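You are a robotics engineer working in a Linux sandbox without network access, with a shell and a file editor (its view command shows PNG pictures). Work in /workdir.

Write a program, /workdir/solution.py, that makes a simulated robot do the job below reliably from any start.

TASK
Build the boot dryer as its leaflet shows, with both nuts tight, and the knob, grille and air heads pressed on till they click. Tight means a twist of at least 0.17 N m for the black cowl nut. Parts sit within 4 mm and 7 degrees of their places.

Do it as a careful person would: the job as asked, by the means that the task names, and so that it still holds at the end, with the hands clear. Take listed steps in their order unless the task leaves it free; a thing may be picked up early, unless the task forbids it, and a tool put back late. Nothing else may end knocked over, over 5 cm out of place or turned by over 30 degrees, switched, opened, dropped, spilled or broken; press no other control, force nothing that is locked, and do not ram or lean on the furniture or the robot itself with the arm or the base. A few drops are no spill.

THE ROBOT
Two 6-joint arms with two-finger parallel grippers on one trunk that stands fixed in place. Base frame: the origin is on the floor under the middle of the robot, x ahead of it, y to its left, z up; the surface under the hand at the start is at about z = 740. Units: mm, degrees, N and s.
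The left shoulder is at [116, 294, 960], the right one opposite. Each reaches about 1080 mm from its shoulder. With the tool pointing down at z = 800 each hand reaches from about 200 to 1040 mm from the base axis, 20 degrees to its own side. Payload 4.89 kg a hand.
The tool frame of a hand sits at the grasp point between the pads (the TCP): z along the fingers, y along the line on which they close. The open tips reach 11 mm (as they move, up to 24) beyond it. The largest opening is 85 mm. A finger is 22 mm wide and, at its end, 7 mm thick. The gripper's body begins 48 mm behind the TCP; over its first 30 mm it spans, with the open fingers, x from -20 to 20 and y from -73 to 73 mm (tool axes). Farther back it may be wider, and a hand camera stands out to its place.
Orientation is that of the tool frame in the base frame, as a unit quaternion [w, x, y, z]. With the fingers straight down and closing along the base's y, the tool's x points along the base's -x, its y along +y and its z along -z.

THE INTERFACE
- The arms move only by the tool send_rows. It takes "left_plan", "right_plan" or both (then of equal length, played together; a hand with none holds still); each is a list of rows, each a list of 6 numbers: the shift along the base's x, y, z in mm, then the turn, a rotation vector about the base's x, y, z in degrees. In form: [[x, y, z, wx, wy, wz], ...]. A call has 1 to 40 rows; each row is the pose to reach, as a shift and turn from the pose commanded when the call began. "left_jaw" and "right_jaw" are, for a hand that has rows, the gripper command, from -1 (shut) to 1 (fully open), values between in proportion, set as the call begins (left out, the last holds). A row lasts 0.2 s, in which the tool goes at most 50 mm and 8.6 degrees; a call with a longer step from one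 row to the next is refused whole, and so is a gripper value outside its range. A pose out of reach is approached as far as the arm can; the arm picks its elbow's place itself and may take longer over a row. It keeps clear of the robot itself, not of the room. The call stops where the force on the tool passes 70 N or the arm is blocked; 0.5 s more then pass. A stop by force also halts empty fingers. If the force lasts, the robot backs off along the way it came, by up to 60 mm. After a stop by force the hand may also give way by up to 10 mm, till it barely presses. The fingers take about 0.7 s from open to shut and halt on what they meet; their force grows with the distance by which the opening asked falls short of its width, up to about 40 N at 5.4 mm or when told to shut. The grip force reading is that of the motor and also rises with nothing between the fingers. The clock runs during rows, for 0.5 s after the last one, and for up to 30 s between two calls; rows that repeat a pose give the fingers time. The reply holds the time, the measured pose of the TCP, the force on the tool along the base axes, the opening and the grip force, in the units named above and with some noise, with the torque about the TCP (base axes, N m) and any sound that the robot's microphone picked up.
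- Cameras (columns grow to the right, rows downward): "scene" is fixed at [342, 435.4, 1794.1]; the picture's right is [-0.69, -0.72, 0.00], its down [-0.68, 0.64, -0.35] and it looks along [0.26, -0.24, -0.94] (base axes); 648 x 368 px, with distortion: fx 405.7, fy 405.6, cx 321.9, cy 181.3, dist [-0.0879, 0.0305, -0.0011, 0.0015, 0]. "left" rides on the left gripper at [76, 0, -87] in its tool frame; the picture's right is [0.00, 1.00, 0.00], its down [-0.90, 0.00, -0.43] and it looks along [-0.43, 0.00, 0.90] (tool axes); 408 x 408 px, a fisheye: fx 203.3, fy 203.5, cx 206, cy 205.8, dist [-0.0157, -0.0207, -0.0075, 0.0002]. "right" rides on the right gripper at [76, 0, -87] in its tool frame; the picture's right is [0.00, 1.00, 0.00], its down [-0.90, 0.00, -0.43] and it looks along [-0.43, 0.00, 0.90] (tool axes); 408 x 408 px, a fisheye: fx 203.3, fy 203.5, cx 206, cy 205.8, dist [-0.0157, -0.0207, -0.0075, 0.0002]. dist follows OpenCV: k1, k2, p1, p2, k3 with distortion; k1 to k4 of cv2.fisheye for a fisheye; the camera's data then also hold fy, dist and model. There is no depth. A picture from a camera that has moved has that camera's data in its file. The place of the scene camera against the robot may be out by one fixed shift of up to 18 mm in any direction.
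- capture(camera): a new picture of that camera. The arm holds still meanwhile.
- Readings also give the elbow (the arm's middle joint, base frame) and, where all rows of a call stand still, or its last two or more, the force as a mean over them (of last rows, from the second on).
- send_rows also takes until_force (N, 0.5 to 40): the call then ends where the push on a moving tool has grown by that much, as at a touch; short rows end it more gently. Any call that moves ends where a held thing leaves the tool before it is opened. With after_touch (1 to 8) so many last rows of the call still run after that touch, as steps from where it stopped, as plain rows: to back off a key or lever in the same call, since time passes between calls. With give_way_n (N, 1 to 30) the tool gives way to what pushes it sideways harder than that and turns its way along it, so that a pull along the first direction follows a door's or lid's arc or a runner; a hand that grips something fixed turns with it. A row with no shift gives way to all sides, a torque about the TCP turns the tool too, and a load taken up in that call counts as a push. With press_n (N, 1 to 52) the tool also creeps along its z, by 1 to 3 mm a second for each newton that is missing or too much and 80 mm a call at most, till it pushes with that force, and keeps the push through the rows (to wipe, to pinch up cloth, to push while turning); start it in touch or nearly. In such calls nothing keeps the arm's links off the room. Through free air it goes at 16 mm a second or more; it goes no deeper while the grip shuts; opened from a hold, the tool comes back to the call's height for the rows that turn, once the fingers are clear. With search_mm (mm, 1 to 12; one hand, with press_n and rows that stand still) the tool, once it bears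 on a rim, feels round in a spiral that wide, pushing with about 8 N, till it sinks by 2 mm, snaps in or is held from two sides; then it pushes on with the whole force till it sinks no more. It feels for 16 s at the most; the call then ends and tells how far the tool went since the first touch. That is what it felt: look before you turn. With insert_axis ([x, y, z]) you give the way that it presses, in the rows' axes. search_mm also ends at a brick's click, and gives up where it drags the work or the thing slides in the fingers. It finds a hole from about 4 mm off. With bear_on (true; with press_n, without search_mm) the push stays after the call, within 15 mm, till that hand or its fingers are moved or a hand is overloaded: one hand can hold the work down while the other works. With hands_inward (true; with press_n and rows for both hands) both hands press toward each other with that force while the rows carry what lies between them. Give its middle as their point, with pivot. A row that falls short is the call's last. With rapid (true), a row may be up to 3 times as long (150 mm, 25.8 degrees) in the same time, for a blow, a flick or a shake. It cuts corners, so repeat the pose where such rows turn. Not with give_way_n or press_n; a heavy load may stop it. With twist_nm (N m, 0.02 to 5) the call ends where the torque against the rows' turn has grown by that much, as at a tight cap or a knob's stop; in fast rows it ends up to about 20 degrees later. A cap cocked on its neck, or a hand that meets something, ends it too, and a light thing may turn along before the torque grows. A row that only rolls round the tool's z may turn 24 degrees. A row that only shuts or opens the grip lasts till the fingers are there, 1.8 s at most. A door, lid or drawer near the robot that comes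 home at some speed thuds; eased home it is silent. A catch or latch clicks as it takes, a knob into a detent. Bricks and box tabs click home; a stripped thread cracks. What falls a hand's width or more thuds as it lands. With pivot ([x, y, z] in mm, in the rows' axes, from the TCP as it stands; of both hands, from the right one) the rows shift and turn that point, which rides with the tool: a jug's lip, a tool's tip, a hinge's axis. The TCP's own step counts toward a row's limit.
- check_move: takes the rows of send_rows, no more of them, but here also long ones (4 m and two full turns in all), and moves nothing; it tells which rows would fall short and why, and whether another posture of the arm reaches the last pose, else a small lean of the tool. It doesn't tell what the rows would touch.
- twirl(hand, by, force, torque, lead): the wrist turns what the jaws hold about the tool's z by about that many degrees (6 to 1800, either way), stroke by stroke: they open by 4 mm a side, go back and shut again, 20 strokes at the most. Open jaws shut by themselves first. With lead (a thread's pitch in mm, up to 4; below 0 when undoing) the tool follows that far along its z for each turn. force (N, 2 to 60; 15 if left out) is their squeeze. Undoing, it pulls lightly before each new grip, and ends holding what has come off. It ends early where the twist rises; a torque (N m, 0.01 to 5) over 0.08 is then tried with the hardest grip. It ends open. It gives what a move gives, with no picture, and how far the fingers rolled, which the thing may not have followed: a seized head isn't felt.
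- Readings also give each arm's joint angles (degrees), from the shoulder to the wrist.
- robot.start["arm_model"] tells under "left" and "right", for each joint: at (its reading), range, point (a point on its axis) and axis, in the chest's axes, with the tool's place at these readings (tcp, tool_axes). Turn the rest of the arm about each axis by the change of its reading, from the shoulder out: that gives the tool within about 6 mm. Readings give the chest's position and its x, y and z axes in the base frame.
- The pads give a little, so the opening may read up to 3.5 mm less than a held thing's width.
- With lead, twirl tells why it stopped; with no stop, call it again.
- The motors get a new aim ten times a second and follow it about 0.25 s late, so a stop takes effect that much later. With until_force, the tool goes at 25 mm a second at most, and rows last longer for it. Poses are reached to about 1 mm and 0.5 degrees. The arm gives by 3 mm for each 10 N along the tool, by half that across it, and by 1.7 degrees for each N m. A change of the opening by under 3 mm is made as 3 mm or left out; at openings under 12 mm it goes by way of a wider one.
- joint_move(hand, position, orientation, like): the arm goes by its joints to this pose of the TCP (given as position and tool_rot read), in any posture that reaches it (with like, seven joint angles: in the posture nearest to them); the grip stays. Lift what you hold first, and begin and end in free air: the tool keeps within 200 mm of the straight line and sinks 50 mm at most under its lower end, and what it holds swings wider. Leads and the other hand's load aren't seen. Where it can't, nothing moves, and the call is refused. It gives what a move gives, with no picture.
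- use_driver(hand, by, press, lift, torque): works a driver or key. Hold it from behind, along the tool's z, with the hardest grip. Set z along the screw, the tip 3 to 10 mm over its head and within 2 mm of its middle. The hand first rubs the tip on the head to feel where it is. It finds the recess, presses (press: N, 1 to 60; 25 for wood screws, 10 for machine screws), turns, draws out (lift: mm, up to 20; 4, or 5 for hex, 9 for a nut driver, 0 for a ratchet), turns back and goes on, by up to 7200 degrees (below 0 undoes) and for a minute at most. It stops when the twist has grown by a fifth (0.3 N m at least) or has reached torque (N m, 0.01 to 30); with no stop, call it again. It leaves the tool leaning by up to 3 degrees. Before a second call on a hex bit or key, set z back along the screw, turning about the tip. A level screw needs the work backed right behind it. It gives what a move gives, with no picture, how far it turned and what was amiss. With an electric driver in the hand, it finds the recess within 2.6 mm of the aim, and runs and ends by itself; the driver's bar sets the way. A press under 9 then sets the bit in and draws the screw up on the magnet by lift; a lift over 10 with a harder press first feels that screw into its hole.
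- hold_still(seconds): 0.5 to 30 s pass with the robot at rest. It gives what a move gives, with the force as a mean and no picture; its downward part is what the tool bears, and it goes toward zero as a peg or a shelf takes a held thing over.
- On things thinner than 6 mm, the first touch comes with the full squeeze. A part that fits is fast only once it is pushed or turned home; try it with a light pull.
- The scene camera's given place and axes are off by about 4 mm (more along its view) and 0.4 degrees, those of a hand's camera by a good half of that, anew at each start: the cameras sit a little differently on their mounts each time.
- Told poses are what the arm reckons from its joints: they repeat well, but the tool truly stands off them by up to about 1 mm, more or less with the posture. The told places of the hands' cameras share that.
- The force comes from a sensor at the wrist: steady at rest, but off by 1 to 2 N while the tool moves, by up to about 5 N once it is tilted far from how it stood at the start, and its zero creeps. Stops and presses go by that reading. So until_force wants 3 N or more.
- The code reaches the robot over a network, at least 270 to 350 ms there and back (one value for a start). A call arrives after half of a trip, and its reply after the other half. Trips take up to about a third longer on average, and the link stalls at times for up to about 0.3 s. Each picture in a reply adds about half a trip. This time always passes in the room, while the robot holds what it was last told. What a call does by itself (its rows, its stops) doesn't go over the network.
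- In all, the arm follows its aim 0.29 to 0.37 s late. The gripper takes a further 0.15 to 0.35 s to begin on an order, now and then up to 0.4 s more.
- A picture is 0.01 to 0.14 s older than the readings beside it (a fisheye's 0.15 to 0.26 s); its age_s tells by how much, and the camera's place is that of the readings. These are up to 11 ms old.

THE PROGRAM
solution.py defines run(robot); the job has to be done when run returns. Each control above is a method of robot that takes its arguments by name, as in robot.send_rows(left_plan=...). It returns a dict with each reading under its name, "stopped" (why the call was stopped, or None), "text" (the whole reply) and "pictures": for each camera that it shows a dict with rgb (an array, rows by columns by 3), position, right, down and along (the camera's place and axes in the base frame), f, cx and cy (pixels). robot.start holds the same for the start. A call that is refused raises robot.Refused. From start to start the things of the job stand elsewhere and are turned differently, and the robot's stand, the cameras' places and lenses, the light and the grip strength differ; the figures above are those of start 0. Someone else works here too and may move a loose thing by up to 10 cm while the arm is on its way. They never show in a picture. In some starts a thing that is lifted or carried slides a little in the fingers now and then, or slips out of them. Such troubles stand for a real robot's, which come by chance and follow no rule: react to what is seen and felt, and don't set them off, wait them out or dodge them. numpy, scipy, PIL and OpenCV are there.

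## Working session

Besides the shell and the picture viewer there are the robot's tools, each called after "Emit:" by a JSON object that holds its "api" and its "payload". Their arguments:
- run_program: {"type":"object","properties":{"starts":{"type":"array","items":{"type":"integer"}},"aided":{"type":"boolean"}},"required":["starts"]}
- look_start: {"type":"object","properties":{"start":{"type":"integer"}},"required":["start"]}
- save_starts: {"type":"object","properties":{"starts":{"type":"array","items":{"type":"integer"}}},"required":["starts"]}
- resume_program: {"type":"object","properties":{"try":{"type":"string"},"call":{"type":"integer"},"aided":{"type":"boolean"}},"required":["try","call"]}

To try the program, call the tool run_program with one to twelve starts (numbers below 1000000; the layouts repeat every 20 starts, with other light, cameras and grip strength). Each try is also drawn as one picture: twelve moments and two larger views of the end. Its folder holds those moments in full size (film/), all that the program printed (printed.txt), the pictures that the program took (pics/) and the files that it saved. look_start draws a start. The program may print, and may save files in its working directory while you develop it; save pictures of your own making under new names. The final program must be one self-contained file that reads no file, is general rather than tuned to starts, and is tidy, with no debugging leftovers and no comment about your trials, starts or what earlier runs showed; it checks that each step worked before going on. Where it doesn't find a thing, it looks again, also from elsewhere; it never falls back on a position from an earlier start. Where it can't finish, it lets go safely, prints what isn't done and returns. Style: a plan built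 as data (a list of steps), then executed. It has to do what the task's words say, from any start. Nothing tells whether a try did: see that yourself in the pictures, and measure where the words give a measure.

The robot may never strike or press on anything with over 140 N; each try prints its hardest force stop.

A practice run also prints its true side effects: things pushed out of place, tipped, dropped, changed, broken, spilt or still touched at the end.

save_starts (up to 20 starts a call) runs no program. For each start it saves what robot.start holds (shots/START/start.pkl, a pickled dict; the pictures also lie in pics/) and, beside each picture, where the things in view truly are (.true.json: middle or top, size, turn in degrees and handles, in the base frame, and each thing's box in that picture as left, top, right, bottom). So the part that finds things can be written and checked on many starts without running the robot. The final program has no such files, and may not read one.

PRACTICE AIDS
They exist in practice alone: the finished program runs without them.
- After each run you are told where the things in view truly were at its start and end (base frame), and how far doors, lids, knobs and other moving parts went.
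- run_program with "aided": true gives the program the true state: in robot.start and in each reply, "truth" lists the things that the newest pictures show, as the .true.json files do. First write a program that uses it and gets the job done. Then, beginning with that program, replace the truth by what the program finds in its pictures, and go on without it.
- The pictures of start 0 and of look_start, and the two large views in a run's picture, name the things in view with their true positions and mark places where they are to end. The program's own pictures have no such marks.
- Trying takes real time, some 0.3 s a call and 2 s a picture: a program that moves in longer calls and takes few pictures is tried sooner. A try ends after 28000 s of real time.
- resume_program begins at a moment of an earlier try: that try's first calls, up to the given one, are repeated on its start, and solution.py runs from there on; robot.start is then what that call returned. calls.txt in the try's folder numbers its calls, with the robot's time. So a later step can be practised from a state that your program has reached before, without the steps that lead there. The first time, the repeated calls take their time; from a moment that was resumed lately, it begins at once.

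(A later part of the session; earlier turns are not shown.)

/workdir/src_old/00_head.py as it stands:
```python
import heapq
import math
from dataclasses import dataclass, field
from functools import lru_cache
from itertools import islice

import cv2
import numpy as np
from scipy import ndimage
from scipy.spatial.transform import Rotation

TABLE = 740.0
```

Emit:
{"api": "run_program", "payload": {"starts": [102,109,111,118], "aided": true}}

```text
start 102: the program ran to its end; ended at 1006 s after 533 calls; force stops 0; side effects: none; picture: runs/016_start102/film.png
truly, at the start (base frame, mm): fan wheel middle [718.0, -208.0, 747.0], turned -62.0 degrees; fan cowl middle [442.0, 149.0, 757.0], turned -91.0 degrees; dust filter middle [369.0, 207.0, 748.0], turned -25.0 degrees; cedar cartridge middle [768.0, 387.0, 761.0], turned -134.0 degrees; long air tube middle [476.0, 520.0, 810.0], turned 124.0 degrees; cedar cartridge middle [634.0, -68.0, 761.0], turned -166.0 degrees; long air tube middle [712.0, -132.0, 810.0], turned 169.0 degrees; cedar cartridge middle [344.0, 300.0, 761.0], turned -171.0 degrees; short air tube middle [605.0, 355.0, 785.0], turned -63.0 degrees; cedar cartridge middle [524.0, -52.0, 761.0], turned 144.0 degrees; short air tube middle [597.0, -122.0, 785.0], turned -106.0 degrees; fan grille middle [400.0, -164.0, 749.0], turned 54.0 degrees; heat knob middle [664.0, 352.0, 749.0], turned 77.0 degrees; black cowl nut middle [430.0, 305.0, 747.0], turned 147.0 degrees; black cowl nut middle [342.0, -14.0, 747.0], turned 138.0 degrees; air head middle [344.0, 487.0, 762.0], turned 67.0 degrees
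truly, at the end (base frame, mm): fan wheel middle [476.0, -89.0, 747.0], turned -168.0 degrees; fan cowl middle [442.0, 149.0, 757.0], turned -91.0 degrees; dust filter middle [539.0, -230.0, 760.0], turned -75.0 degrees; cedar cartridge middle [768.0, 387.0, 761.0], turned -134.0 degrees; cedar cartridge middle [634.0, -68.0, 761.0], turned -166.0 degrees; long air tube middle [699.0, 346.0, 810.0], turned 150.0 degrees; cedar cartridge middle [483.0, 40.0, 750.0], turned 177.0 degrees; short air tube middle [605.0, 355.0, 785.0], turned -63.0 degrees; cedar cartridge middle [524.0, -52.0, 761.0], turned 144.0 degrees; short air tube middle [597.0, -122.0, 785.0], turned -106.0 degrees; fan grille middle [378.0, -133.0, 749.0], turned -77.0 degrees; black cowl nut middle [509.0, -166.0, 753.0], turned 14.0 degrees; black cowl nut middle [342.0, -14.0, 747.0], turned 138.0 degrees; air head middle [377.0, 250.0, 759.0], turned 133.0 degrees; air head middle [401.0, 16.0, 762.0], turned -29.0 degrees; air head middle [346.0, 115.0, 762.0], turned 174.0 degrees
156 trouble cowl nut the hand met something on its way down to the cowl nut
442 trouble fan wheel the fingers did not close on the fan wheel
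720 trouble dust filter the hand met something on its way down to the dust filter
1003 trouble cedar cartridge the cedar cartridge slipped out of the fingers

start 109: the program ran to its end; ended at 427 s after 234 calls; force stops 0; side effects: none; picture: runs/016_start109/film.png
truly, at the start (base frame, mm): fan wheel middle [411.0, 383.0, 747.0], turned 130.0 degrees; fan cowl middle [361.0, 160.0, 757.0], turned 96.0 degrees; dust filter middle [389.0, 622.0, 748.0], turned 88.0 degrees; cedar cartridge middle [609.0, 490.0, 761.0], turned -7.0 degrees; long air tube middle [492.0, 452.0, 810.0], turned -96.0 degrees; cedar cartridge middle [654.0, 60.0, 761.0], turned -106.0 degrees; long air tube middle [510.0, -86.0, 810.0], turned 165.0 degrees; cedar cartridge middle [382.0, 533.0, 761.0], turned -148.0 degrees; short air tube middle [637.0, 443.0, 785.0], turned 57.0 degrees; cedar cartridge middle [656.0, -81.0, 761.0], turned -173.0 degrees; short air tube middle [725.0, -18.0, 785.0], turned 72.0 degrees; fan grille middle [425.0, 33.0, 749.0], turned -86.0 degrees; heat knob middle [687.0, 505.0, 749.0], turned -23.0 degrees; black cowl nut middle [599.0, 633.0, 747.0], turned 129.0 degrees; black cowl nut middle [364.0, -67.0, 747.0], turned 55.0 degrees; air head middle [402.0, 456.0, 762.0], turned -81.0 degrees
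truly, at the end (base frame, mm): 
414 trouble fan wheel the fan wheel slipped out of the fingers
427 Traceback (most recent call last):
  File "solution.py", line 1587, in run
    try: _run(_Robot(robot))
         ~~~~^^^^^^^^^^^^^^^
  File "solution.py", line 1610, in _run
    B.pick(part, 45); B.put_down(); part = B.bench.parts[-1]
                      ~~~~~~~~~~^^
  File "solution.py", line 1555, in g
    x = before(s, *a, **k) if before else None
        ~~~~~~^^^^^^^^^^^^
  File "solution.py", line 1568, in <lambda>
    _wrap(Builder, 'put_down', lambda s: _p('  put down', s.arm.load.kind.name), lambda s, x, r: _p('  laid', s.bench.parts[-1].middle, 'slope %.0f' % s.bench.parts[-1].frame.tilt, 'hand', s.arm.pose))
                                                          ^^^^^^^^^^^^^^^
AttributeError: 'NoneType' object has no attribute 'kind'

start 111: the program ran to its end; ended at 410 s after 218 calls; force stops 0; side effects: none; picture: runs/016_start111/film.png
truly, at the start (base frame, mm): fan wheel middle [371.0, -146.0, 747.0], turned 115.0 degrees; fan cowl middle [430.0, 190.0, 757.0], turned -83.0 degrees; dust filter middle [415.0, 52.0, 748.0], turned 51.0 degrees; cedar cartridge middle [347.0, 392.0, 761.0], turned -70.0 degrees; long air tube middle [519.0, 462.0, 810.0], turned 147.0 degrees; cedar cartridge middle [348.0, 69.0, 761.0], turned -164.0 degrees; long air tube middle [488.0, -85.0, 810.0], turned 145.0 degrees; cedar cartridge middle [450.0, 405.0, 761.0], turned -61.0 degrees; short air tube middle [633.0, 453.0, 785.0], turned -137.0 degrees; cedar cartridge middle [707.0, 206.0, 761.0], turned -130.0 degrees; short air tube middle [451.0, -18.0, 785.0], turned 78.0 degrees; fan grille middle [659.0, -21.0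, 749.0], turned -3.0 degrees; heat knob middle [395.0, 349.0, 749.0], turned -16.0 degrees; black cowl nut middle [662.0, 395.0, 747.0], turned -38.0 degrees; black cowl nut middle [526.0, -142.0, 747.0], turned -138.0 degrees; air head middle [696.0, 524.0, 762.0], turned -165.0 degrees
truly, at the end (base frame, mm): 
394 trouble fan wheel the fan wheel slipped out of the fingers
409 Traceback (most recent call last):
  File "solution.py", line 1587, in run
    try: _run(_Robot(robot))
         ~~~~^^^^^^^^^^^^^^^
  File "solution.py", line 1610, in _run
    B.pick(part, 45); B.put_down(); part = B.bench.parts[-1]
                      ~~~~~~~~~~^^
  File "solution.py", line 1555, in g
    x = before(s, *a, **k) if before else None
        ~~~~~~^^^^^^^^^^^^
  File "solution.py", line 1568, in <lambda>
    _wrap(Builder, 'put_down', lambda s: _p('  put down', s.arm.load.kind.name), lambda s, x, r: _p('  laid', s.bench.parts[-1].middle, 'slope %.0f' % s.bench.parts[-1].frame.tilt, 'hand', s.arm.pose))
                                                          ^^^^^^^^^^^^^^^
AttributeError: 'NoneType' object has no attribute 'kind'

start 118: the program ran to its end; ended at 1022 s after 563 calls; force stops 0; side effects: none; picture: runs/016_start118/film.png
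truly, at the start (base frame, mm): fan wheel middle [443.0, 74.0, 747.0], turned 98.0 degrees; fan cowl middle [532.0, 138.0, 757.0], turned -83.0 degrees; dust filter middle [447.0, 259.0, 748.0], turned 114.0 degrees; cedar cartridge middle [526.0, 302.0, 761.0], turned -175.0 degrees; long air tube middle [532.0, 543.0, 810.0], turned 98.0 degrees; cedar cartridge middle [512.0, 251.0, 761.0], turned -42.0 degrees; long air tube middle [657.0, -82.0, 810.0], turned 153.0 degrees; cedar cartridge middle [785.0, 378.0, 761.0], turned -6.0 degrees; short air tube middle [788.0, 500.0, 785.0], turned -41.0 degrees; cedar cartridge middle [791.0, 15.0, 761.0], turned 95.0 degrees; short air tube middle [757.0, -46.0, 785.0], turned 51.0 degrees; fan grille middle [567.0, -68.0, 749.0], turned -9.0 degrees; heat knob middle [598.0, 536.0, 749.0], turned 13.0 degrees; black cowl nut middle [687.0, 583.0, 747.0], turned 62.0 degrees; black cowl nut middle [804.0, 158.0, 747.0], turned 105.0 degrees; air head middle [521.0, 447.0, 762.0], turned 79.0 degrees
truly, at the end (base frame, mm): fan wheel middle [703.0, 508.0, 747.0], turned 31.0 degrees; fan cowl middle [532.0, 138.0, 757.0], turned -83.0 degrees; dust filter middle [702.0, -3.0, 748.0], turned -27.0 degrees; cedar cartridge middle [478.0, 317.0, 750.0], turned 135.0 degrees; long air tube middle [894.0, 509.0, 810.0], turned 85.0 degrees; cedar cartridge middle [512.0, 251.0, 761.0], turned -42.0 degrees; long air tube middle [657.0, -82.0, 810.0], turned 153.0 degrees; cedar cartridge middle [785.0, 378.0, 761.0], turned -6.0 degrees; short air tube middle [788.0, 500.0, 785.0], turned -41.0 degrees; cedar cartridge middle [791.0, 15.0, 761.0], turned 95.0 degrees; short air tube middle [757.0, -46.0, 785.0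], turned 51.0 degrees; fan grille middle [574.0, -35.0, 749.0], turned -18.0 degrees; heat knob middle [636.0, 477.0, 749.0], turned -169.0 degrees; black cowl nut middle [687.0, 583.0, 747.0], turned 62.0 degrees; black cowl nut middle [779.0, 203.0, 747.0], turned 111.0 degrees; air head middle [521.0, 447.0, 762.0], turned 79.0 degrees
58 trouble cowl nut the fingers did not close on the cowl nut
```

```bash
cd /workdir && for s in 102 109 111; do echo == $s; grep -E "pick|laid|SHOT|PRINT|left the tool|check_move|until_f=4" runs/016_start$s/log.txt | sed 's/stopped in row/row/; s/(left hand)//; s/Mz [^ ]* //' | cut -c1-160 | head -${N:-44}; N=26; done
```

```text
== 102
    58 #35   pick True cowl nut [430.7 304.7 747. ] tilt 0 hand [430.7 304.8 766.5  89.7   0.1  -0.4] gap 24.8 true [0.3 0.3 0. ] t1
    65 #40      until_f=4 z 766.2 F [0.6, 0.0, 1.0] gap 24.8 | row 9 : touch | None 
    68 #42   laid [411. 377. 747.] slope 0 hand [410.8 377.1 836.4  75.3   0.4   0. ]
    86 #50   pick True cowl nut [411. 377. 747.] tilt 180 hand [415.2 361.1 763.9 -75.1  58.3  15.3] gap 24.8 true [0. 1. 0.] t1
   101 #56      until_f=4 z 769.8 F [0.5, 0.3, 2.2] gap 24.8 | row 8 : touch | None 
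   105 #58   laid [ 507.4 -165.9  752.5] slope 90 hand [ 511.6 -182.7  839.6  104.9   29.     7.5]
   141 #78 SHOT cowl nut slope 90 true [ 1.6 -0.1  0.5] t90
   156 #85 PRINT trouble cowl nut the hand met something on its way down to the cowl nut
   174 #95   pick True heat knob [664.3 351.9 749. ] tilt 0 hand [664.4 351.7 768.5 -44.7  -0.3   0.2] gap 28.1 true [-0.3  0.1  0. ] t0
   185 #101      until_f=4 z 768.1 F [0.1, 0.0, 0.1] gap 28.1 | row 9 : touch | None {'hardest press of base, trunk or arm so far': '54 N'}
   188 #103   laid [410.8 378.2 749. ] slope 0 hand [410.9 378.  838.1 -44.8  -0.2  -0.2]
   203 #111   pick True heat knob [410.8 378.2 749. ] tilt 180 hand [414.7 365.  763.5 -74.9  57.8  15.7] gap 28.1 true [0.2 0.8 0. ] t0
   215 #117      until_f=4 z 768.2 F [0.4, -0.5, -0.6] gap 27.6 | row 9 : touch | None {'hardest press of base, trunk or arm so far': '54 N'}
   219 #119   laid [442.8 -70.5 754. ] slope 90 hand [439.1 -56.6 838.  -75.4 -29.   -7.8]
   255 #139 SHOT heat knob slope 90 true [ 3.2  1.5 -0. ] t90
   270 #146   pick True heat knob [442.8 -70.5 754. ] tilt 90 hand [448.  -91.3 765.5 -75.5  50.4  13.3] gap 27.2 true [-0.8  0.5 -0. ] t89
   282 #152      until_f=4 z 770.8 F [-0.5, 0.0, 0.5] gap 27.2 | row 9 : touch | None {'hardest press of base, trunk or arm so far': '54 N'}
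   286 #154   laid [410.6 378.1 749. ] slope 0 hand [402.6 369.8 840.9  44.8  26.8 -27.2]
   322 #174 SHOT heat knob slope 180 true [ 0.4 -0.1  0. ] t180
   341 #181   pick True fan wheel [ 719.5 -208.6  747. ] tilt 0 hand [ 719.5 -208.1  765.2   44.7    0.1   -0.3] gap 36.9 true [-0.5  0.6  0. ] t0
   353 #187      until_f=4 z 765.4 F [0.3, -0.4, 0.7] gap 36.9 | row 9 : touch | None {'hardest press of base, trunk or arm so far': '54 N'}
   356 #189   laid [442.4 -70.3 747. ] slope 0 hand [442.6 -70.1 835.7  44.7   0.3  -0. ]
   376 #197   pick True fan wheel [442.4 -70.3 747. ] tilt 180 hand [ 432.   -75.8  763.7 -150.    29.8  -52.4] gap 38.0 true [-0.4  0.3  0. ] t0
   385 #202      until_f=4 z 769.1 F [1.3, -0.8, 1.3] gap 37.6 | row 10 : touch | None {'hardest press of base, trunk or arm so far': '54 N'}
   388 #204   laid [442.3 -70.5 759. ] slope 90 hand [ 458.9  -66.5  839.1 -164.9   -7.2   28.7]
   427 #224 SHOT fan wheel slope 90 true [  8.7 -30.5  -0. ] t90
   427 #225     check_move: left hand would fall short: row 5, 6, 7 (row 5: the arm would meet the robot's body; short by 1.0 mm and 6.0 degrees; no clear postu
   427 #226     check_move: left hand would fall short: row 6, 7, 8 (row 6: the arm would meet the robot's body; short by 12.0 mm and 0.0 degrees; no clear post
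   442 #233 PRINT trouble fan wheel the fingers did not close on the fan wheel
   460 #243   pick True fan grille [ 401.3 -165.   749. ] tilt 0 hand [ 401.7 -165.3  763.4   15.1   -0.2   -0.1] gap 57.2 true [-0.3 -1.   0. ] t0
   467 #248      until_f=4 z 763.4 F [0.4, -0.1, 1.2] gap 57.2 | row 9 : touch | None {'hardest press of base, trunk or arm so far': '54 N'}
   470 #250   laid [ 378.3 -134.1  749. ] slope 0 hand [ 378.6 -133.9  833.4   14.9    0.    -0.1]
   488 #258   pick True fan grille [ 378.3 -134.1  749. ] tilt 180 hand [ 375.9 -143.4  761.9 -104.9   58.1  -15.6] gap 56.8 true [-0.3  0.1 -0. ] t0
   497 #263      until_f=4 z 777.9 F [0.6, -0.4, 0.2] gap 56.8 | row 9 : touch | None {'hardest press of base, trunk or arm so far': '54 N'}
   500 #265   laid [ 378.3 -134.1  769. ] slope 90 hand [ 381.6 -121.7  848.2 -104.8  -28.5    7.7]
   537 #285 SHOT fan grille slope 90 true [-2.3  0.1 -0. ] t90
   553 #292   pick True fan grille [ 378.3 -134.1  769. ] tilt 90 hand [ 374.1 -151.8  774.8 -104.8   57.9  -15.2] gap 58.0 true [ 0.7  1.1 -0. ] t90
   563 #297      until_f=4 z 768.4 F [1.0, -0.3, 0.0] gap 58.0 | row 8 : touch | None {'hardest press of base, trunk or arm so far': '54 N'}
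   566 #299   laid [ 378.5 -133.3  749. ] slope 0 hand [ 380.2 -127.7  838.7 -104.9  -29.3    7.9]
   603 #319 SHOT fan grille slope 180 true [-0.5  0.3 -0. ] t180
   618 #326   pick True dust filter [370.1 206.6 748. ] tilt 0 hand [369.9 206.9 769.8   0.3   0.   -0.2] gap 40.4 true [-1.1  0.4  0. ] t0
   629 #332      until_f=4 z 770.0 F [0.1, 0.0, 1.4] gap 40.4 | row 9 : touch | None {'hardest press of base, trunk or arm so far': '54 N'}
   632 #334   laid [698.9 345.5 748. ] slope 0 hand [698.5 345.4 840.2  15.3  -0.1  -0.5]
   649 #342   pick True dust filter [698.9 345.5 748. ] tilt 180 hand [703.2 336.9 765.6 -60.   38.9  22.3] gap 40.4 true [-0.9 -0.5 -0. ] t0
== 109
    56 #35   pick True cowl nut [363.  -66.9 747. ] tilt 0 hand [362.7 -66.7 766.5 120.1  -0.1   0.1] gap 24.8 true [ 1.  -0.1  0. ] t1
    67 #41      until_f=4 z 766.7 F [0.2, 0.2, 1.3] gap 24.5 | row 9 : touch | None 
    70 #43   laid [408.4 286.5 747. ] slope 0 hand [408.1 286.5 836.7 134.8  -0.4  -0.1]
    70 #44     check_move: left hand would fall short: row 9 (row 9: the arm would meet the robot's body; short by 40.0 mm and 0.0 degrees; no clear posture rea
    70 #45     check_move: left hand would fall short: row 10 (row 10: the arm would meet the robot's body; short by 40.0 mm and 0.0 degrees; no clear posture r
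    85 #53   pick True cowl nut [408.4 286.5 747. ] tilt 180 hand [404.4 300.8 765.6 105.  -50.9 -13.3] gap 24.5 true [ 1.6 -0.5 -0. ] t1
    94 #58      until_f=4 z 768.0 F [-0.2, -1.3, -0.3] gap 24.5 | row 8 : touch | None 
    98 #60   laid [408.9 285.8 752.5] slope 90 hand [413.6 268.2 838.  105.   36.4   9.5]
   134 #80 SHOT cowl nut slope 90 true [ 0.1  1.2 -0.5] t90
   149 #87   pick True cowl nut [408.9 285.8 752.5] tilt 90 hand [403.9 305.5 766.  104.5 -43.8 -11.6] gap 24.1 true [ 1.1  1.2 -0.5] t90
   158 #92      until_f=4 z 767.0 F [-0.6, -1.5, -0.3] gap 24.1 | row 9 : touch | None 
   161 #94   laid [409. 286. 747.] slope 0 hand [412.8 272.7 837.2 104.8  43.1  11.9]
   198 #114 SHOT cowl nut slope 180 true [-0. -0.  0.] t179
   212 #121   pick True heat knob [685.7 504.5 749. ] tilt 0 hand [686.1 504.7 768.5   0.5   0.    0. ] gap 28.0 true [1.3 0.5 0. ] t0
   219 #126      until_f=4 z 768.4 F [0.7, -0.2, 1.6] gap 28.0 | row 9 : touch | None 
   222 #128   laid [696.8 509.5 749. ] slope 0 hand [697.1 509.8 838.6  14.7   0.1   0. ]
   240 #136   pick True heat knob [696.8 509.5 749. ] tilt 180 hand [684.4 513.4 766.4 164.8 -11.9 -43.5] gap 27.6 true [-9.8 -4.5 -0. ] t0
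   255 #142      until_f=4 z 767.8 F [-0.9, -3.2, 0.1] gap 27.6 | row 8 : touch | None 
   258 #144   laid [377.2 -35.  754. ] slope 90 hand [364.7 -47.4 837.6  45.   31.6 -31.8]
   293 #164 SHOT heat knob slope 90 true [309.8 540.   -5. ] t0
   307 #171   pick True heat knob [377.2 -35.  754. ] tilt 90 hand [391.5 -20.8 766.5  44.9 -31.8  31.9] gap 28.0 true [309.8 540.   -5. ] t0
   319 #177      until_f=4 z 768.0 F [-0.4, -2.7, 0.4] gap 28.0 | row 10 : touch | None 
   323 #179   laid [600.5  -1.9 749. ] slope 0 hand [597.4 -14.5 837.8  75.   43.6 -11.6]
   358 #199 SHOT heat knob slope 180 true [ 86.5 506.9  -0. ] t0
   373 #206   pick True fan wheel [409.8 382.7 747. ] tilt 0 hand [410.7 383.  765.3 -30.2  -0.1   0.1] gap 37.1 true [1.2 0.3 0. ] t0
   386 #212      until_f=4 z 764.9 F [0.0, -0.3, 1.6] gap 37.1 | row 9 : touch | None 
== 111
    58 #35   pick True cowl nut [ 526.5 -142.2  747. ] tilt 0 hand [ 526.4 -142.6  766.5   75.2    0.3   -0.2] gap 24.8 true [0.5 0.2 0. ] t1
    69 #41      until_f=4 z 766.3 F [-0.2, 0.1, -0.2] gap 24.8 | row 9 : touch | None 
    72 #43   laid [537.9 -20.7 747. ] slope 0 hand [538.1 -21.1 836.2 104.5   0.5   0.3]
    89 #51   pick True cowl nut [537.9 -20.7 747. ] tilt 180 hand [553.2 -20.4 765.4  -0.3   0.2  52.5] gap 24.4 true [ 0.1  0.7 -0. ] t0
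   104 #57      until_f=4 z 767.4 F [-0.6, -0.1, -0.8] gap 24.4 | row 9 : touch | None 
   107 #59   laid [377.6 -52.  752.5] slope 90 hand [382.3 -69.5 836.9 105.2  36.6  10. ]
   144 #79 SHOT cowl nut slope 90 true [-2.6 -1.   0.5] t90
   160 #86   pick True cowl nut [377.6 -52.  752.5] tilt 90 hand [372.  -32.8 767.4 105.4 -43.3 -11.6] gap 23.7 true [ 0.4 -1.  -0.5] t90
   180 #93      until_f=4 z 768.2 F [0.2, 2.1, 0.7] gap 23.7 | row 8 : touch | None 
   183 #95   laid [538.  -20.2 747. ] slope 0 hand [ 552.7  -24.3  838.3 -195.1   11.7   43.8]
   222 #115 SHOT cowl nut slope 180 true [-0.   0.2 -0. ] t178
   237 #122   pick True heat knob [395.2 349.5 749. ] tilt 0 hand [395.  349.7 768.7  -0.2   0.1  -0.1] gap 27.6 true [-0.2 -0.5  0. ] t0
   244 #127      until_f=4 z 768.9 F [0.3, 0.2, 0.5] gap 27.6 | row 9 : touch | None 
   247 #129   laid [410.  331.8 749. ] slope 0 hand [409.4 331.7 838.2 -15.1   0.1   0.1]
   264 #137   pick True heat knob [410.  331.8 749. ] tilt 180 hand [ 403.3  318.9  764.2 -120.1   51.6  -30.2] gap 27.9 true [-15.   17.2   0. ] t0
   273 #142      until_f=4 z 768.4 F [0.4, 2.1, 1.7] gap 27.9 | row 9 : touch | None 
   276 #144   laid [410.3 332.1 754. ] slope 90 hand [ 413.8  346.8  838.3 -105.   -29.1    8.2]
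   313 #164 SHOT heat knob slope 90 true [-15.3  16.9  -5. ] t0
   328 #171   pick True heat knob [410.3 332.1 754. ] tilt 90 hand [405.  311.1 765.5  75.   50.8 -13.7] gap 27.2 true [-15.3  16.9  -5. ] t0
   337 #176      until_f=4 z 771.8 F [0.4, 2.0, 2.5] gap 27.2 | row 8 : touch | None 
   340 #178   laid [409.6 332.1 749. ] slope 0 hand [412.7 343.5 842.   74.8 -35.8   9.8]
   377 #198 SHOT heat knob slope 180 true [-14.6  16.9  -0. ] t0
   392 #205   pick True fan wheel [ 371.4 -146.3  747. ] tilt 0 hand [ 371.1 -146.5  765.7    0.2    0.3   -0.1] gap 37.6 true [-0.4  0.3  0. ] t0
   394 #207       z 795.4 F [-0.6, -0.4, -0.9] gap 0.0 | row 6 : the held thing left the tool | None 
   394 #207 PRINT trouble fan wheel the fan wheel slipped out of the fingers
   409 #218   pick False fan grille [659.3 -20.9 749. ] tilt 0 hand [ 654.5   19.8 1009.9    0.    -0.2  -19.8] gap 85.2 true [-0.3 -0.1  0. ] t0
```

```bash
cd /workdir && ls && wc -l src/*.py && cat mk.sh && cat src/00_head.py src/10_geometry.py src/20_arm.py
```

```text
data
dev
mk.sh
pics
runs
shots
solution.py
src
src_old
start0
   15 src/00_head.py
  159 src/10_geometry.py
  193 src/20_arm.py
  141 src/30_view.py
  145 src/40_fit.py
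  150 src/50_things.py
  189 src/60_bench.py
  172 src/70_planner.py
  313 src/80_builder.py
   32 src/90_plan.py
 1509 total
#!/bin/bash
# mk.sh [dev] : builds solution.py
cd /workdir; if [ -n "$1" ]; then cat src/*.py "$@" > solution.py; else cat src/*.py > solution.py; fi; python -c "import ast;ast.parse(open('solution.py').read())" && wc -l solution.py
import heapq
import math
from contextlib import suppress
from dataclasses import dataclass, field
from functools import lru_cache
from itertools import islice

import cv2
import numpy as np
from scipy import ndimage
from scipy.spatial.transform import Rotation

TABLE = 740.0


# ------------------------------------------------------------------ geometry

UP = np.array([0.0, 0.0, 1.0])
DOWN = np.diag([-1.0, 1.0, -1.0])


def rot(degrees):
    return cv2.Rodrigues(np.radians(np.asarray(degrees, float)))[0]


def rotvec(matrix):
    return Rotation.from_matrix(matrix).as_rotvec(degrees=True)


def spin(yaw):
    return rot([0, 0, yaw])


def unit(v):
    return v / (np.linalg.norm(v, axis=-1, keepdims=True) + 1e-12)


def wrap(angle, period=360.0):
    return (angle + period / 2) % period - period / 2


def angle_between(a, b):
    return math.degrees(math.acos(np.clip(a @ b, -1, 1)))


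def lean_to(axis):
    """The shortest turn that takes the vertical to this axis, as a rotation vector."""
    side = np.cross(UP, axis)
    if np.linalg.norm(side) < 1e-9:
        return np.array([0.0 if axis[2] > 0 else 180.0, 0, 0])
    return unit(side) * math.degrees(math.atan2(np.linalg.norm(side), axis[2]))


def pose(position, yaw=0.0, tilt=0.0):
    """A hand's pose: place, yaw and lean. The tilt is about the line on which the fingers close."""
    return np.array([*position, yaw, *(tilt * spin(yaw)[:2, 1])], float)


def attitude(p):
    return rot([p[4], p[5], 0]) @ spin(p[3]) @ DOWN


def pose_of(position, matrix, yaw_near):
    lean = lean_to(-matrix[:, 2])
    flat = rot(-lean) @ matrix @ DOWN
    yaw = math.degrees(math.atan2(flat[1, 0], flat[0, 0]))
    return np.array([*position, yaw_near + wrap(yaw - yaw_near), lean[0], lean[1]])


def raised(p, by):
    return p + np.array([0, 0, by, 0, 0, 0])


def at_height(p, z):
    return raised(p, z - p[2])


def between(a, b, step, turn):
    """Evenly spaced poses after a, up to and including b."""
    d = b - a
    swing = np.linalg.norm(d[3:])
    n = max(1, math.ceil(np.linalg.norm(d[:3]) / step), math.ceil(swing / turn))
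    return [a + d * k / n for k in range(1, n + 1)]


@dataclass
class Frame:
    """Where a rigid thing is: its origin and its axes (as columns)."""
    origin: np.ndarray
    axes: np.ndarray = field(default_factory=lambda: np.eye(3))

    def out(self, points):
        return np.asarray(points, float) @ self.axes.T + self.origin

    def into(self, points):
        return (np.asarray(points, float) - self.origin) @ self.axes

    def __matmul__(self, other):
        return Frame(self.out(other.origin), self.axes @ other.axes)

    def inverse(self):
        return Frame(-self.origin @ self.axes, self.axes.T)

    @property
    def yaw(self):
        return math.degrees(math.atan2(self.axes[1, 0], self.axes[0, 0]))

    @property
    def tilt(self):
        return angle_between(self.axes[:, 2], UP)


def standing(x, y, z=TABLE, yaw=0.0):
    return Frame(np.array([x, y, z], float), spin(yaw))


def tool_frame(p):
    return Frame(p[:3].copy(), attitude(p))


@dataclass
class Solid:
    """A box between two corners of a frame or, if round, the cylinder within that box."""
    frame: Frame
    low: tuple
    high: tuple
    round: bool = False

    def __post_init__(self):
        self.middle = self.frame.out((np.array(self.high) + self.low) / 2)
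        self.size = math.dist(self.high, self.low) / 2

    def distance(self, points):
        half = (np.array(self.high) - self.low) / 2
        q = np.abs(self.frame.into(points) - self.low - half)
        if self.round:
            d = np.stack([np.hypot(q[..., 0], q[..., 1]) - half[0], q[..., 2] - half[2]], -1)
        else:
            d = q - half
        return np.linalg.norm(np.maximum(d, 0), axis=-1) + np.minimum(d.max(-1), 0)

    def hides(self, eye, points):
        """Which points lie behind this solid, as seen from the eye."""
        start = self.frame.into(eye)
        way = self.frame.into(points) - start + 1e-9
        a, b = (self.low - start) / way, (self.high - start) / way
        enter, leave = np.minimum(a, b), np.maximum(a, b)
        if self.round:
            o = start[:2] - (np.array(self.high[:2]) + self.low[:2]) / 2
            radius = (self.high[0] - self.low[0]) / 2
            w2, ow = (way[..., :2] ** 2).sum(-1), way[..., :2] @ o
            root = np.sqrt(np.maximum(ow ** 2 - w2 * (o @ o - radius ** 2), 0))
            enter[..., 0], leave[..., 0] = (-ow - root) / w2, (-ow + root) / w2
        enter, leave = enter.max(-1), leave.min(-1)
        return (enter < leave) & (enter < 1) & (leave > 0)


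def post(frame, radius, bottom, top, at=(0, 0)):
    return Solid(frame, (at[0] - radius, at[1] - radius, bottom), (at[0] + radius, at[1] + radius, top), True)


def clearance(balls, solids):
    """The least distance between any ball (x, y, z, radius) and any solid."""
    return min(((s.distance(balls[:, :3]) - balls[:, 3]).min() for s in solids), default=1e3)


def chain(a, b, radius, count):
    return [[*p, radius] for p in np.linspace(a, b, count)]


def placed(frame, balls):
    return np.c_[frame.out(balls[:, :3]), balls[:, 3]]


# ------------------------------------------------------------------ the robot

def tip_reach(gap):
    """How far the finger tips reach beyond the TCP at this opening."""
    return math.sqrt(57.15 ** 2 - (gap / 2 - 4.9) ** 2) - 33.2


@lru_cache(maxsize=None)
def hand_balls(gap):
    """The gripper with its camera as balls in the tool frame."""
    half, tip = gap / 2, tip_reach(gap)
    balls = [[0, 0, -100, 43], [0, 0, -140, 41], [0, 0, -180, 41], [81, 0, -101, 20], [55, 0, -116, 11]]
    balls += [[-45, y, z, 18] for y in (-8, 8) for z in (-97, -113)]
    balls += [[0, y, -70, 21] for y in (-15, 0, 15)]
    knee = np.array([np.interp(gap, (0, 40, 85), v) for v in ((55, 61, 62), (-66, -76, -89))])
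    for s in (-1, 1):
        for x in (-10, 0, 10):
            balls += [[x, s * (half + y), tip - 1, 1] for y in (1, 6)]
            balls += chain((0.7 * x, s * (half + 9.5), tip - 10), (0.7 * x, s * (half + 9.5), tip - 40), 4.5, 5)
        for x in (-7, 7):
            balls += chain((x, s * (half + 12), tip - 44), (x, s * (half + 26), tip - 49), 7.5, 3)
            balls += chain((0.6 * x, s * (half + 26), tip - 54), (0.6 * x, s * knee[0], knee[1]), 8, 6)
            balls += chain((1.8 * x, s * (half + 8), tip - 48), (1.8 * x, s * 14, -77), 8, 5)
        balls += chain((0, s * knee[0], knee[1]), (0, s * 35, -84), 11, 3)
    return np.array(balls, float)


def hand_solids(frame, gap):
    """The fingers and the palm as far as they block the hand camera's view."""
    half, tip = gap / 2, tip_reach(gap)
    return [Solid(frame, (-14, half - 2, -40), (14, half + 16, tip + 3)),
            Solid(frame, (-14, -half - 16, -40), (14, 2 - half, tip + 3)),
            Solid(frame, (-22, half - 2, -200), (22, 80, tip - 35)),
            Solid(frame, (-22, -80, -200), (22, 2 - half, tip - 35)),
            Solid(frame, (-24, -80, -200), (24, 80, -46))]


class Trouble(Exception):
    """A step did not go as planned."""


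class Arm:
    """One arm: its readings, its kinematics and its moves."""

    def __init__(self, robot, side):
        self.robot, self.side = robot, side
        start = robot.start
        model = start["arm_model"][side]
        chest = Frame(np.array(start["chest position"], float), np.array(start["chest axes"], float).T)
        self.joints = [i for i, axis in enumerate(model["axis"]) if np.linalg.norm(axis) > 0.5]
        self.zero = np.array(model["at"], float)[self.joints]
        self.limits = np.array(model["range"], float)[self.joints].T
        self.pivots = chest.out(np.array(model["point"])[self.joints])
        self.shafts = unit(np.array(model["axis"], float)[self.joints]) @ chest.axes.T
        self.tool = chest @ Frame(np.array(model["tcp"], float), np.array(model["tool_axes"], float).T)
        self.mount = np.zeros(6)
        self.zero_yaw = pose_of(self.tool.origin, self.tool.axes, 0.0)[3]
        self.heard = ""
        self.load, self.grasped = None, 0.0
        self.note(start)
        self.home = self.pose.copy()

    def note(self, reply):
        w, x, y, z = reply[self.side + "_tool_rot"]
        matrix = Rotation.from_quat([x, y, z, w]).as_matrix()
        self.angles = np.array(reply[self.side + "_joint angles"], float)[self.joints]
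        turned = (self.angles - self.zero)[[0, 5]] @ self.shafts[[0, 5], 2]
        self.pose = pose_of(reply[self.side + "_position"], matrix, self.zero_yaw + turned)
        self.gap = reply[self.side + "_finger_gap"]
        self.force = np.array(reply[self.side + "_wrist_force"], float)
        self.moment = np.array(reply[self.side + "_moment"], float)
        self.stopped = reply["stopped"]
        self.heard += str(reply.get("heard", ""))
        self.reply = reply

    def forward(self, angles):
        """The tool's frame, and each joint's pivot and shaft, at these joint angles."""
        link, pivots, shafts = Frame(np.zeros(3)), [], []
        for pivot, shaft, angle in zip(self.pivots, self.shafts, angles - self.zero):
            pivots.append(link.out(pivot))
            shafts.append(link.axes @ shaft)
            turn = rot(shaft * angle)
            link = link @ Frame(pivot - turn @ pivot, turn)
        return link @ self.tool, np.array(pivots), np.array(shafts)

    def solve(self, p, angles=None):
        """The joint angles for a pose, a little inside their ranges; None if there are none."""
        goal = tool_frame(p)
        if angles is None:
            a, b = (v[:2] - self.pivots[0, :2] for v in (self.tool.origin, goal.origin))
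            swing = wrap(math.degrees(math.atan2(b[1], b[0]) - math.atan2(a[1], a[0])))
            angles = self.zero.copy()
            angles[0] += swing * self.shafts[0, 2]
            angles[5] += (p[3] - self.zero_yaw - swing) * self.shafts[5, 2]
            if not self.limits[0, 5] - 20 < angles[5] < self.limits[1, 5] + 20:
                return None
        low, high = self.limits[0] + (3, 3, 10, 3, 3, 3), self.limits[1] - 3
        for _ in range(25):
            angles = np.clip(angles, low, high)
            tool, pivots, shafts = self.forward(angles)
            error = np.r_[goal.origin - tool.origin, 200 * cv2.Rodrigues(goal.axes @ tool.axes.T)[0].ravel()]
            if np.linalg.norm(error) < 1:
                return angles
            rates = np.r_[np.cross(shafts, tool.origin - pivots).T, 200 * shafts.T]
            step = np.degrees(np.linalg.solve(rates.T @ rates + 100 * np.eye(6), rates.T @ error))
            angles = angles + step * min(1, 25 / np.abs(step).max())
        return None

    def link_balls(self, angles):
        """Elbow, forearm and wrist as balls."""
        tool, pivots, _ = self.forward(angles)
        elbow, wrist, knuckle = pivots[2:5]
        outward = unit(wrist - knuckle)
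        hub = tool.out([0, 0, -242])
        return np.array(chain(elbow, elbow - 130 * outward, 60, 3) + chain(elbow, wrist, 42, 8)
                        + chain(wrist + 20 * outward, knuckle, 42, 4) + chain(knuckle, hub, 44, 3)
                        + chain(tool.out([0, 0, -262]), tool.out([0, 0, -215]), 44, 2))

    def rows(self, poses):
        back = attitude(self.pose).T
        rows, last = [], np.zeros(3)
        for p in poses:
            turn = rotvec(attitude(p) @ back)
            other = turn - 360 * unit(turn)
            last = other if np.linalg.norm(other - last) < np.linalg.norm(turn - last) else turn
            rows.append([float(v) for v in (*(p[:3] - self.pose[:3]), *last)])
        return rows

    def reaches(self, *waypoints):
        """Asks the robot whether it can go this way without meeting itself or its limits."""
        poses = []
        for a, b in zip((self.pose, *waypoints), waypoints):
            poses += between(a, b, 200, 45)
        reply = self.robot.check_move(**{self.side + "_plan": self.rows(poses)})
        return "would fall short" not in reply["text"]

    def move(self, *waypoints, gap=None, step=42.0, settle=1, **options):
        """Goes through the waypoints in straight lines; tells whether it got to the last."""
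        poses = []
        for a, b in zip((self.pose, *waypoints), waypoints):
            poses += between(a, b, step, 7.5) + [b] * (math.dist(a, b) > 20)
        poses += poses[-1:] * (settle - (math.dist(a, b) > 20))
        if gap is not None:
            options[self.side + "_jaw"] = float(np.clip(gap / 42.5 - 1, -1, 1))
        while poses:
            batch, poses = poses[:36], poses[36:]
            rows = self.rows(batch + batch[-1:] * bool(poses))
            self.note(self.robot.send_rows(**{self.side + "_plan": rows}, **options))
            miss = self.pose - batch[-1]
            if self.stopped or np.linalg.norm(miss[:3]) > 6 or np.linalg.norm(miss[3:]) > 4:
                return False
            if poses and np.linalg.norm(miss[:3]) > 1:
                poses = between(self.pose, poses[0], step, 7.5) + poses[1:]
        return True

    def go(self, *waypoints, **options):
        """A move through free air, which has to arrive."""
        arrived = self.move(*waypoints, **options)
        if not arrived and not self.stopped and math.dist(self.pose, waypoints[-1]) < 15:
            arrived = self.move(waypoints[-1], **options)
        self.check_load()
        if not arrived:
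            raise Trouble(f"the {self.side} arm did not get through: {self.stopped or 'it fell short'}")

    @property
    def holds(self):
        return bool(self.load) and abs(self.gap - self.grasped) < 4.5

    def check_load(self):
        if self.load and not self.holds:
            raise Trouble(f"the {self.load.kind.name} slipped out of the fingers")

    def grip(self, gap):
        """Opens or shuts the fingers on the spot."""
        self.note(self.robot.send_rows(**{self.side + "_plan": [[0.0] * 6],
                                          self.side + "_jaw": float(np.clip(gap / 42.5 - 1, -1, 1))}))

    def lower(self, *waypoints, force, step):
        """Goes down till a push of that force ends it, and eases off what push is left."""
        self.move(*waypoints, step=step, until_force=force)
        strain = self.pose[2] - waypoints[-1][2]
        if strain > 1 and not self.stopped:
            self.move(raised(self.pose, strain))
        self.check_load()

    def carried(self):
        """The part in the hand, in the base frame."""
        return Part(self.load.kind, tool_frame(self.pose) @ self.load.frame)

    def look(self):
        reply = self.robot.capture(camera=self.side)
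        return View(reply["pictures"][self.side], self)
```

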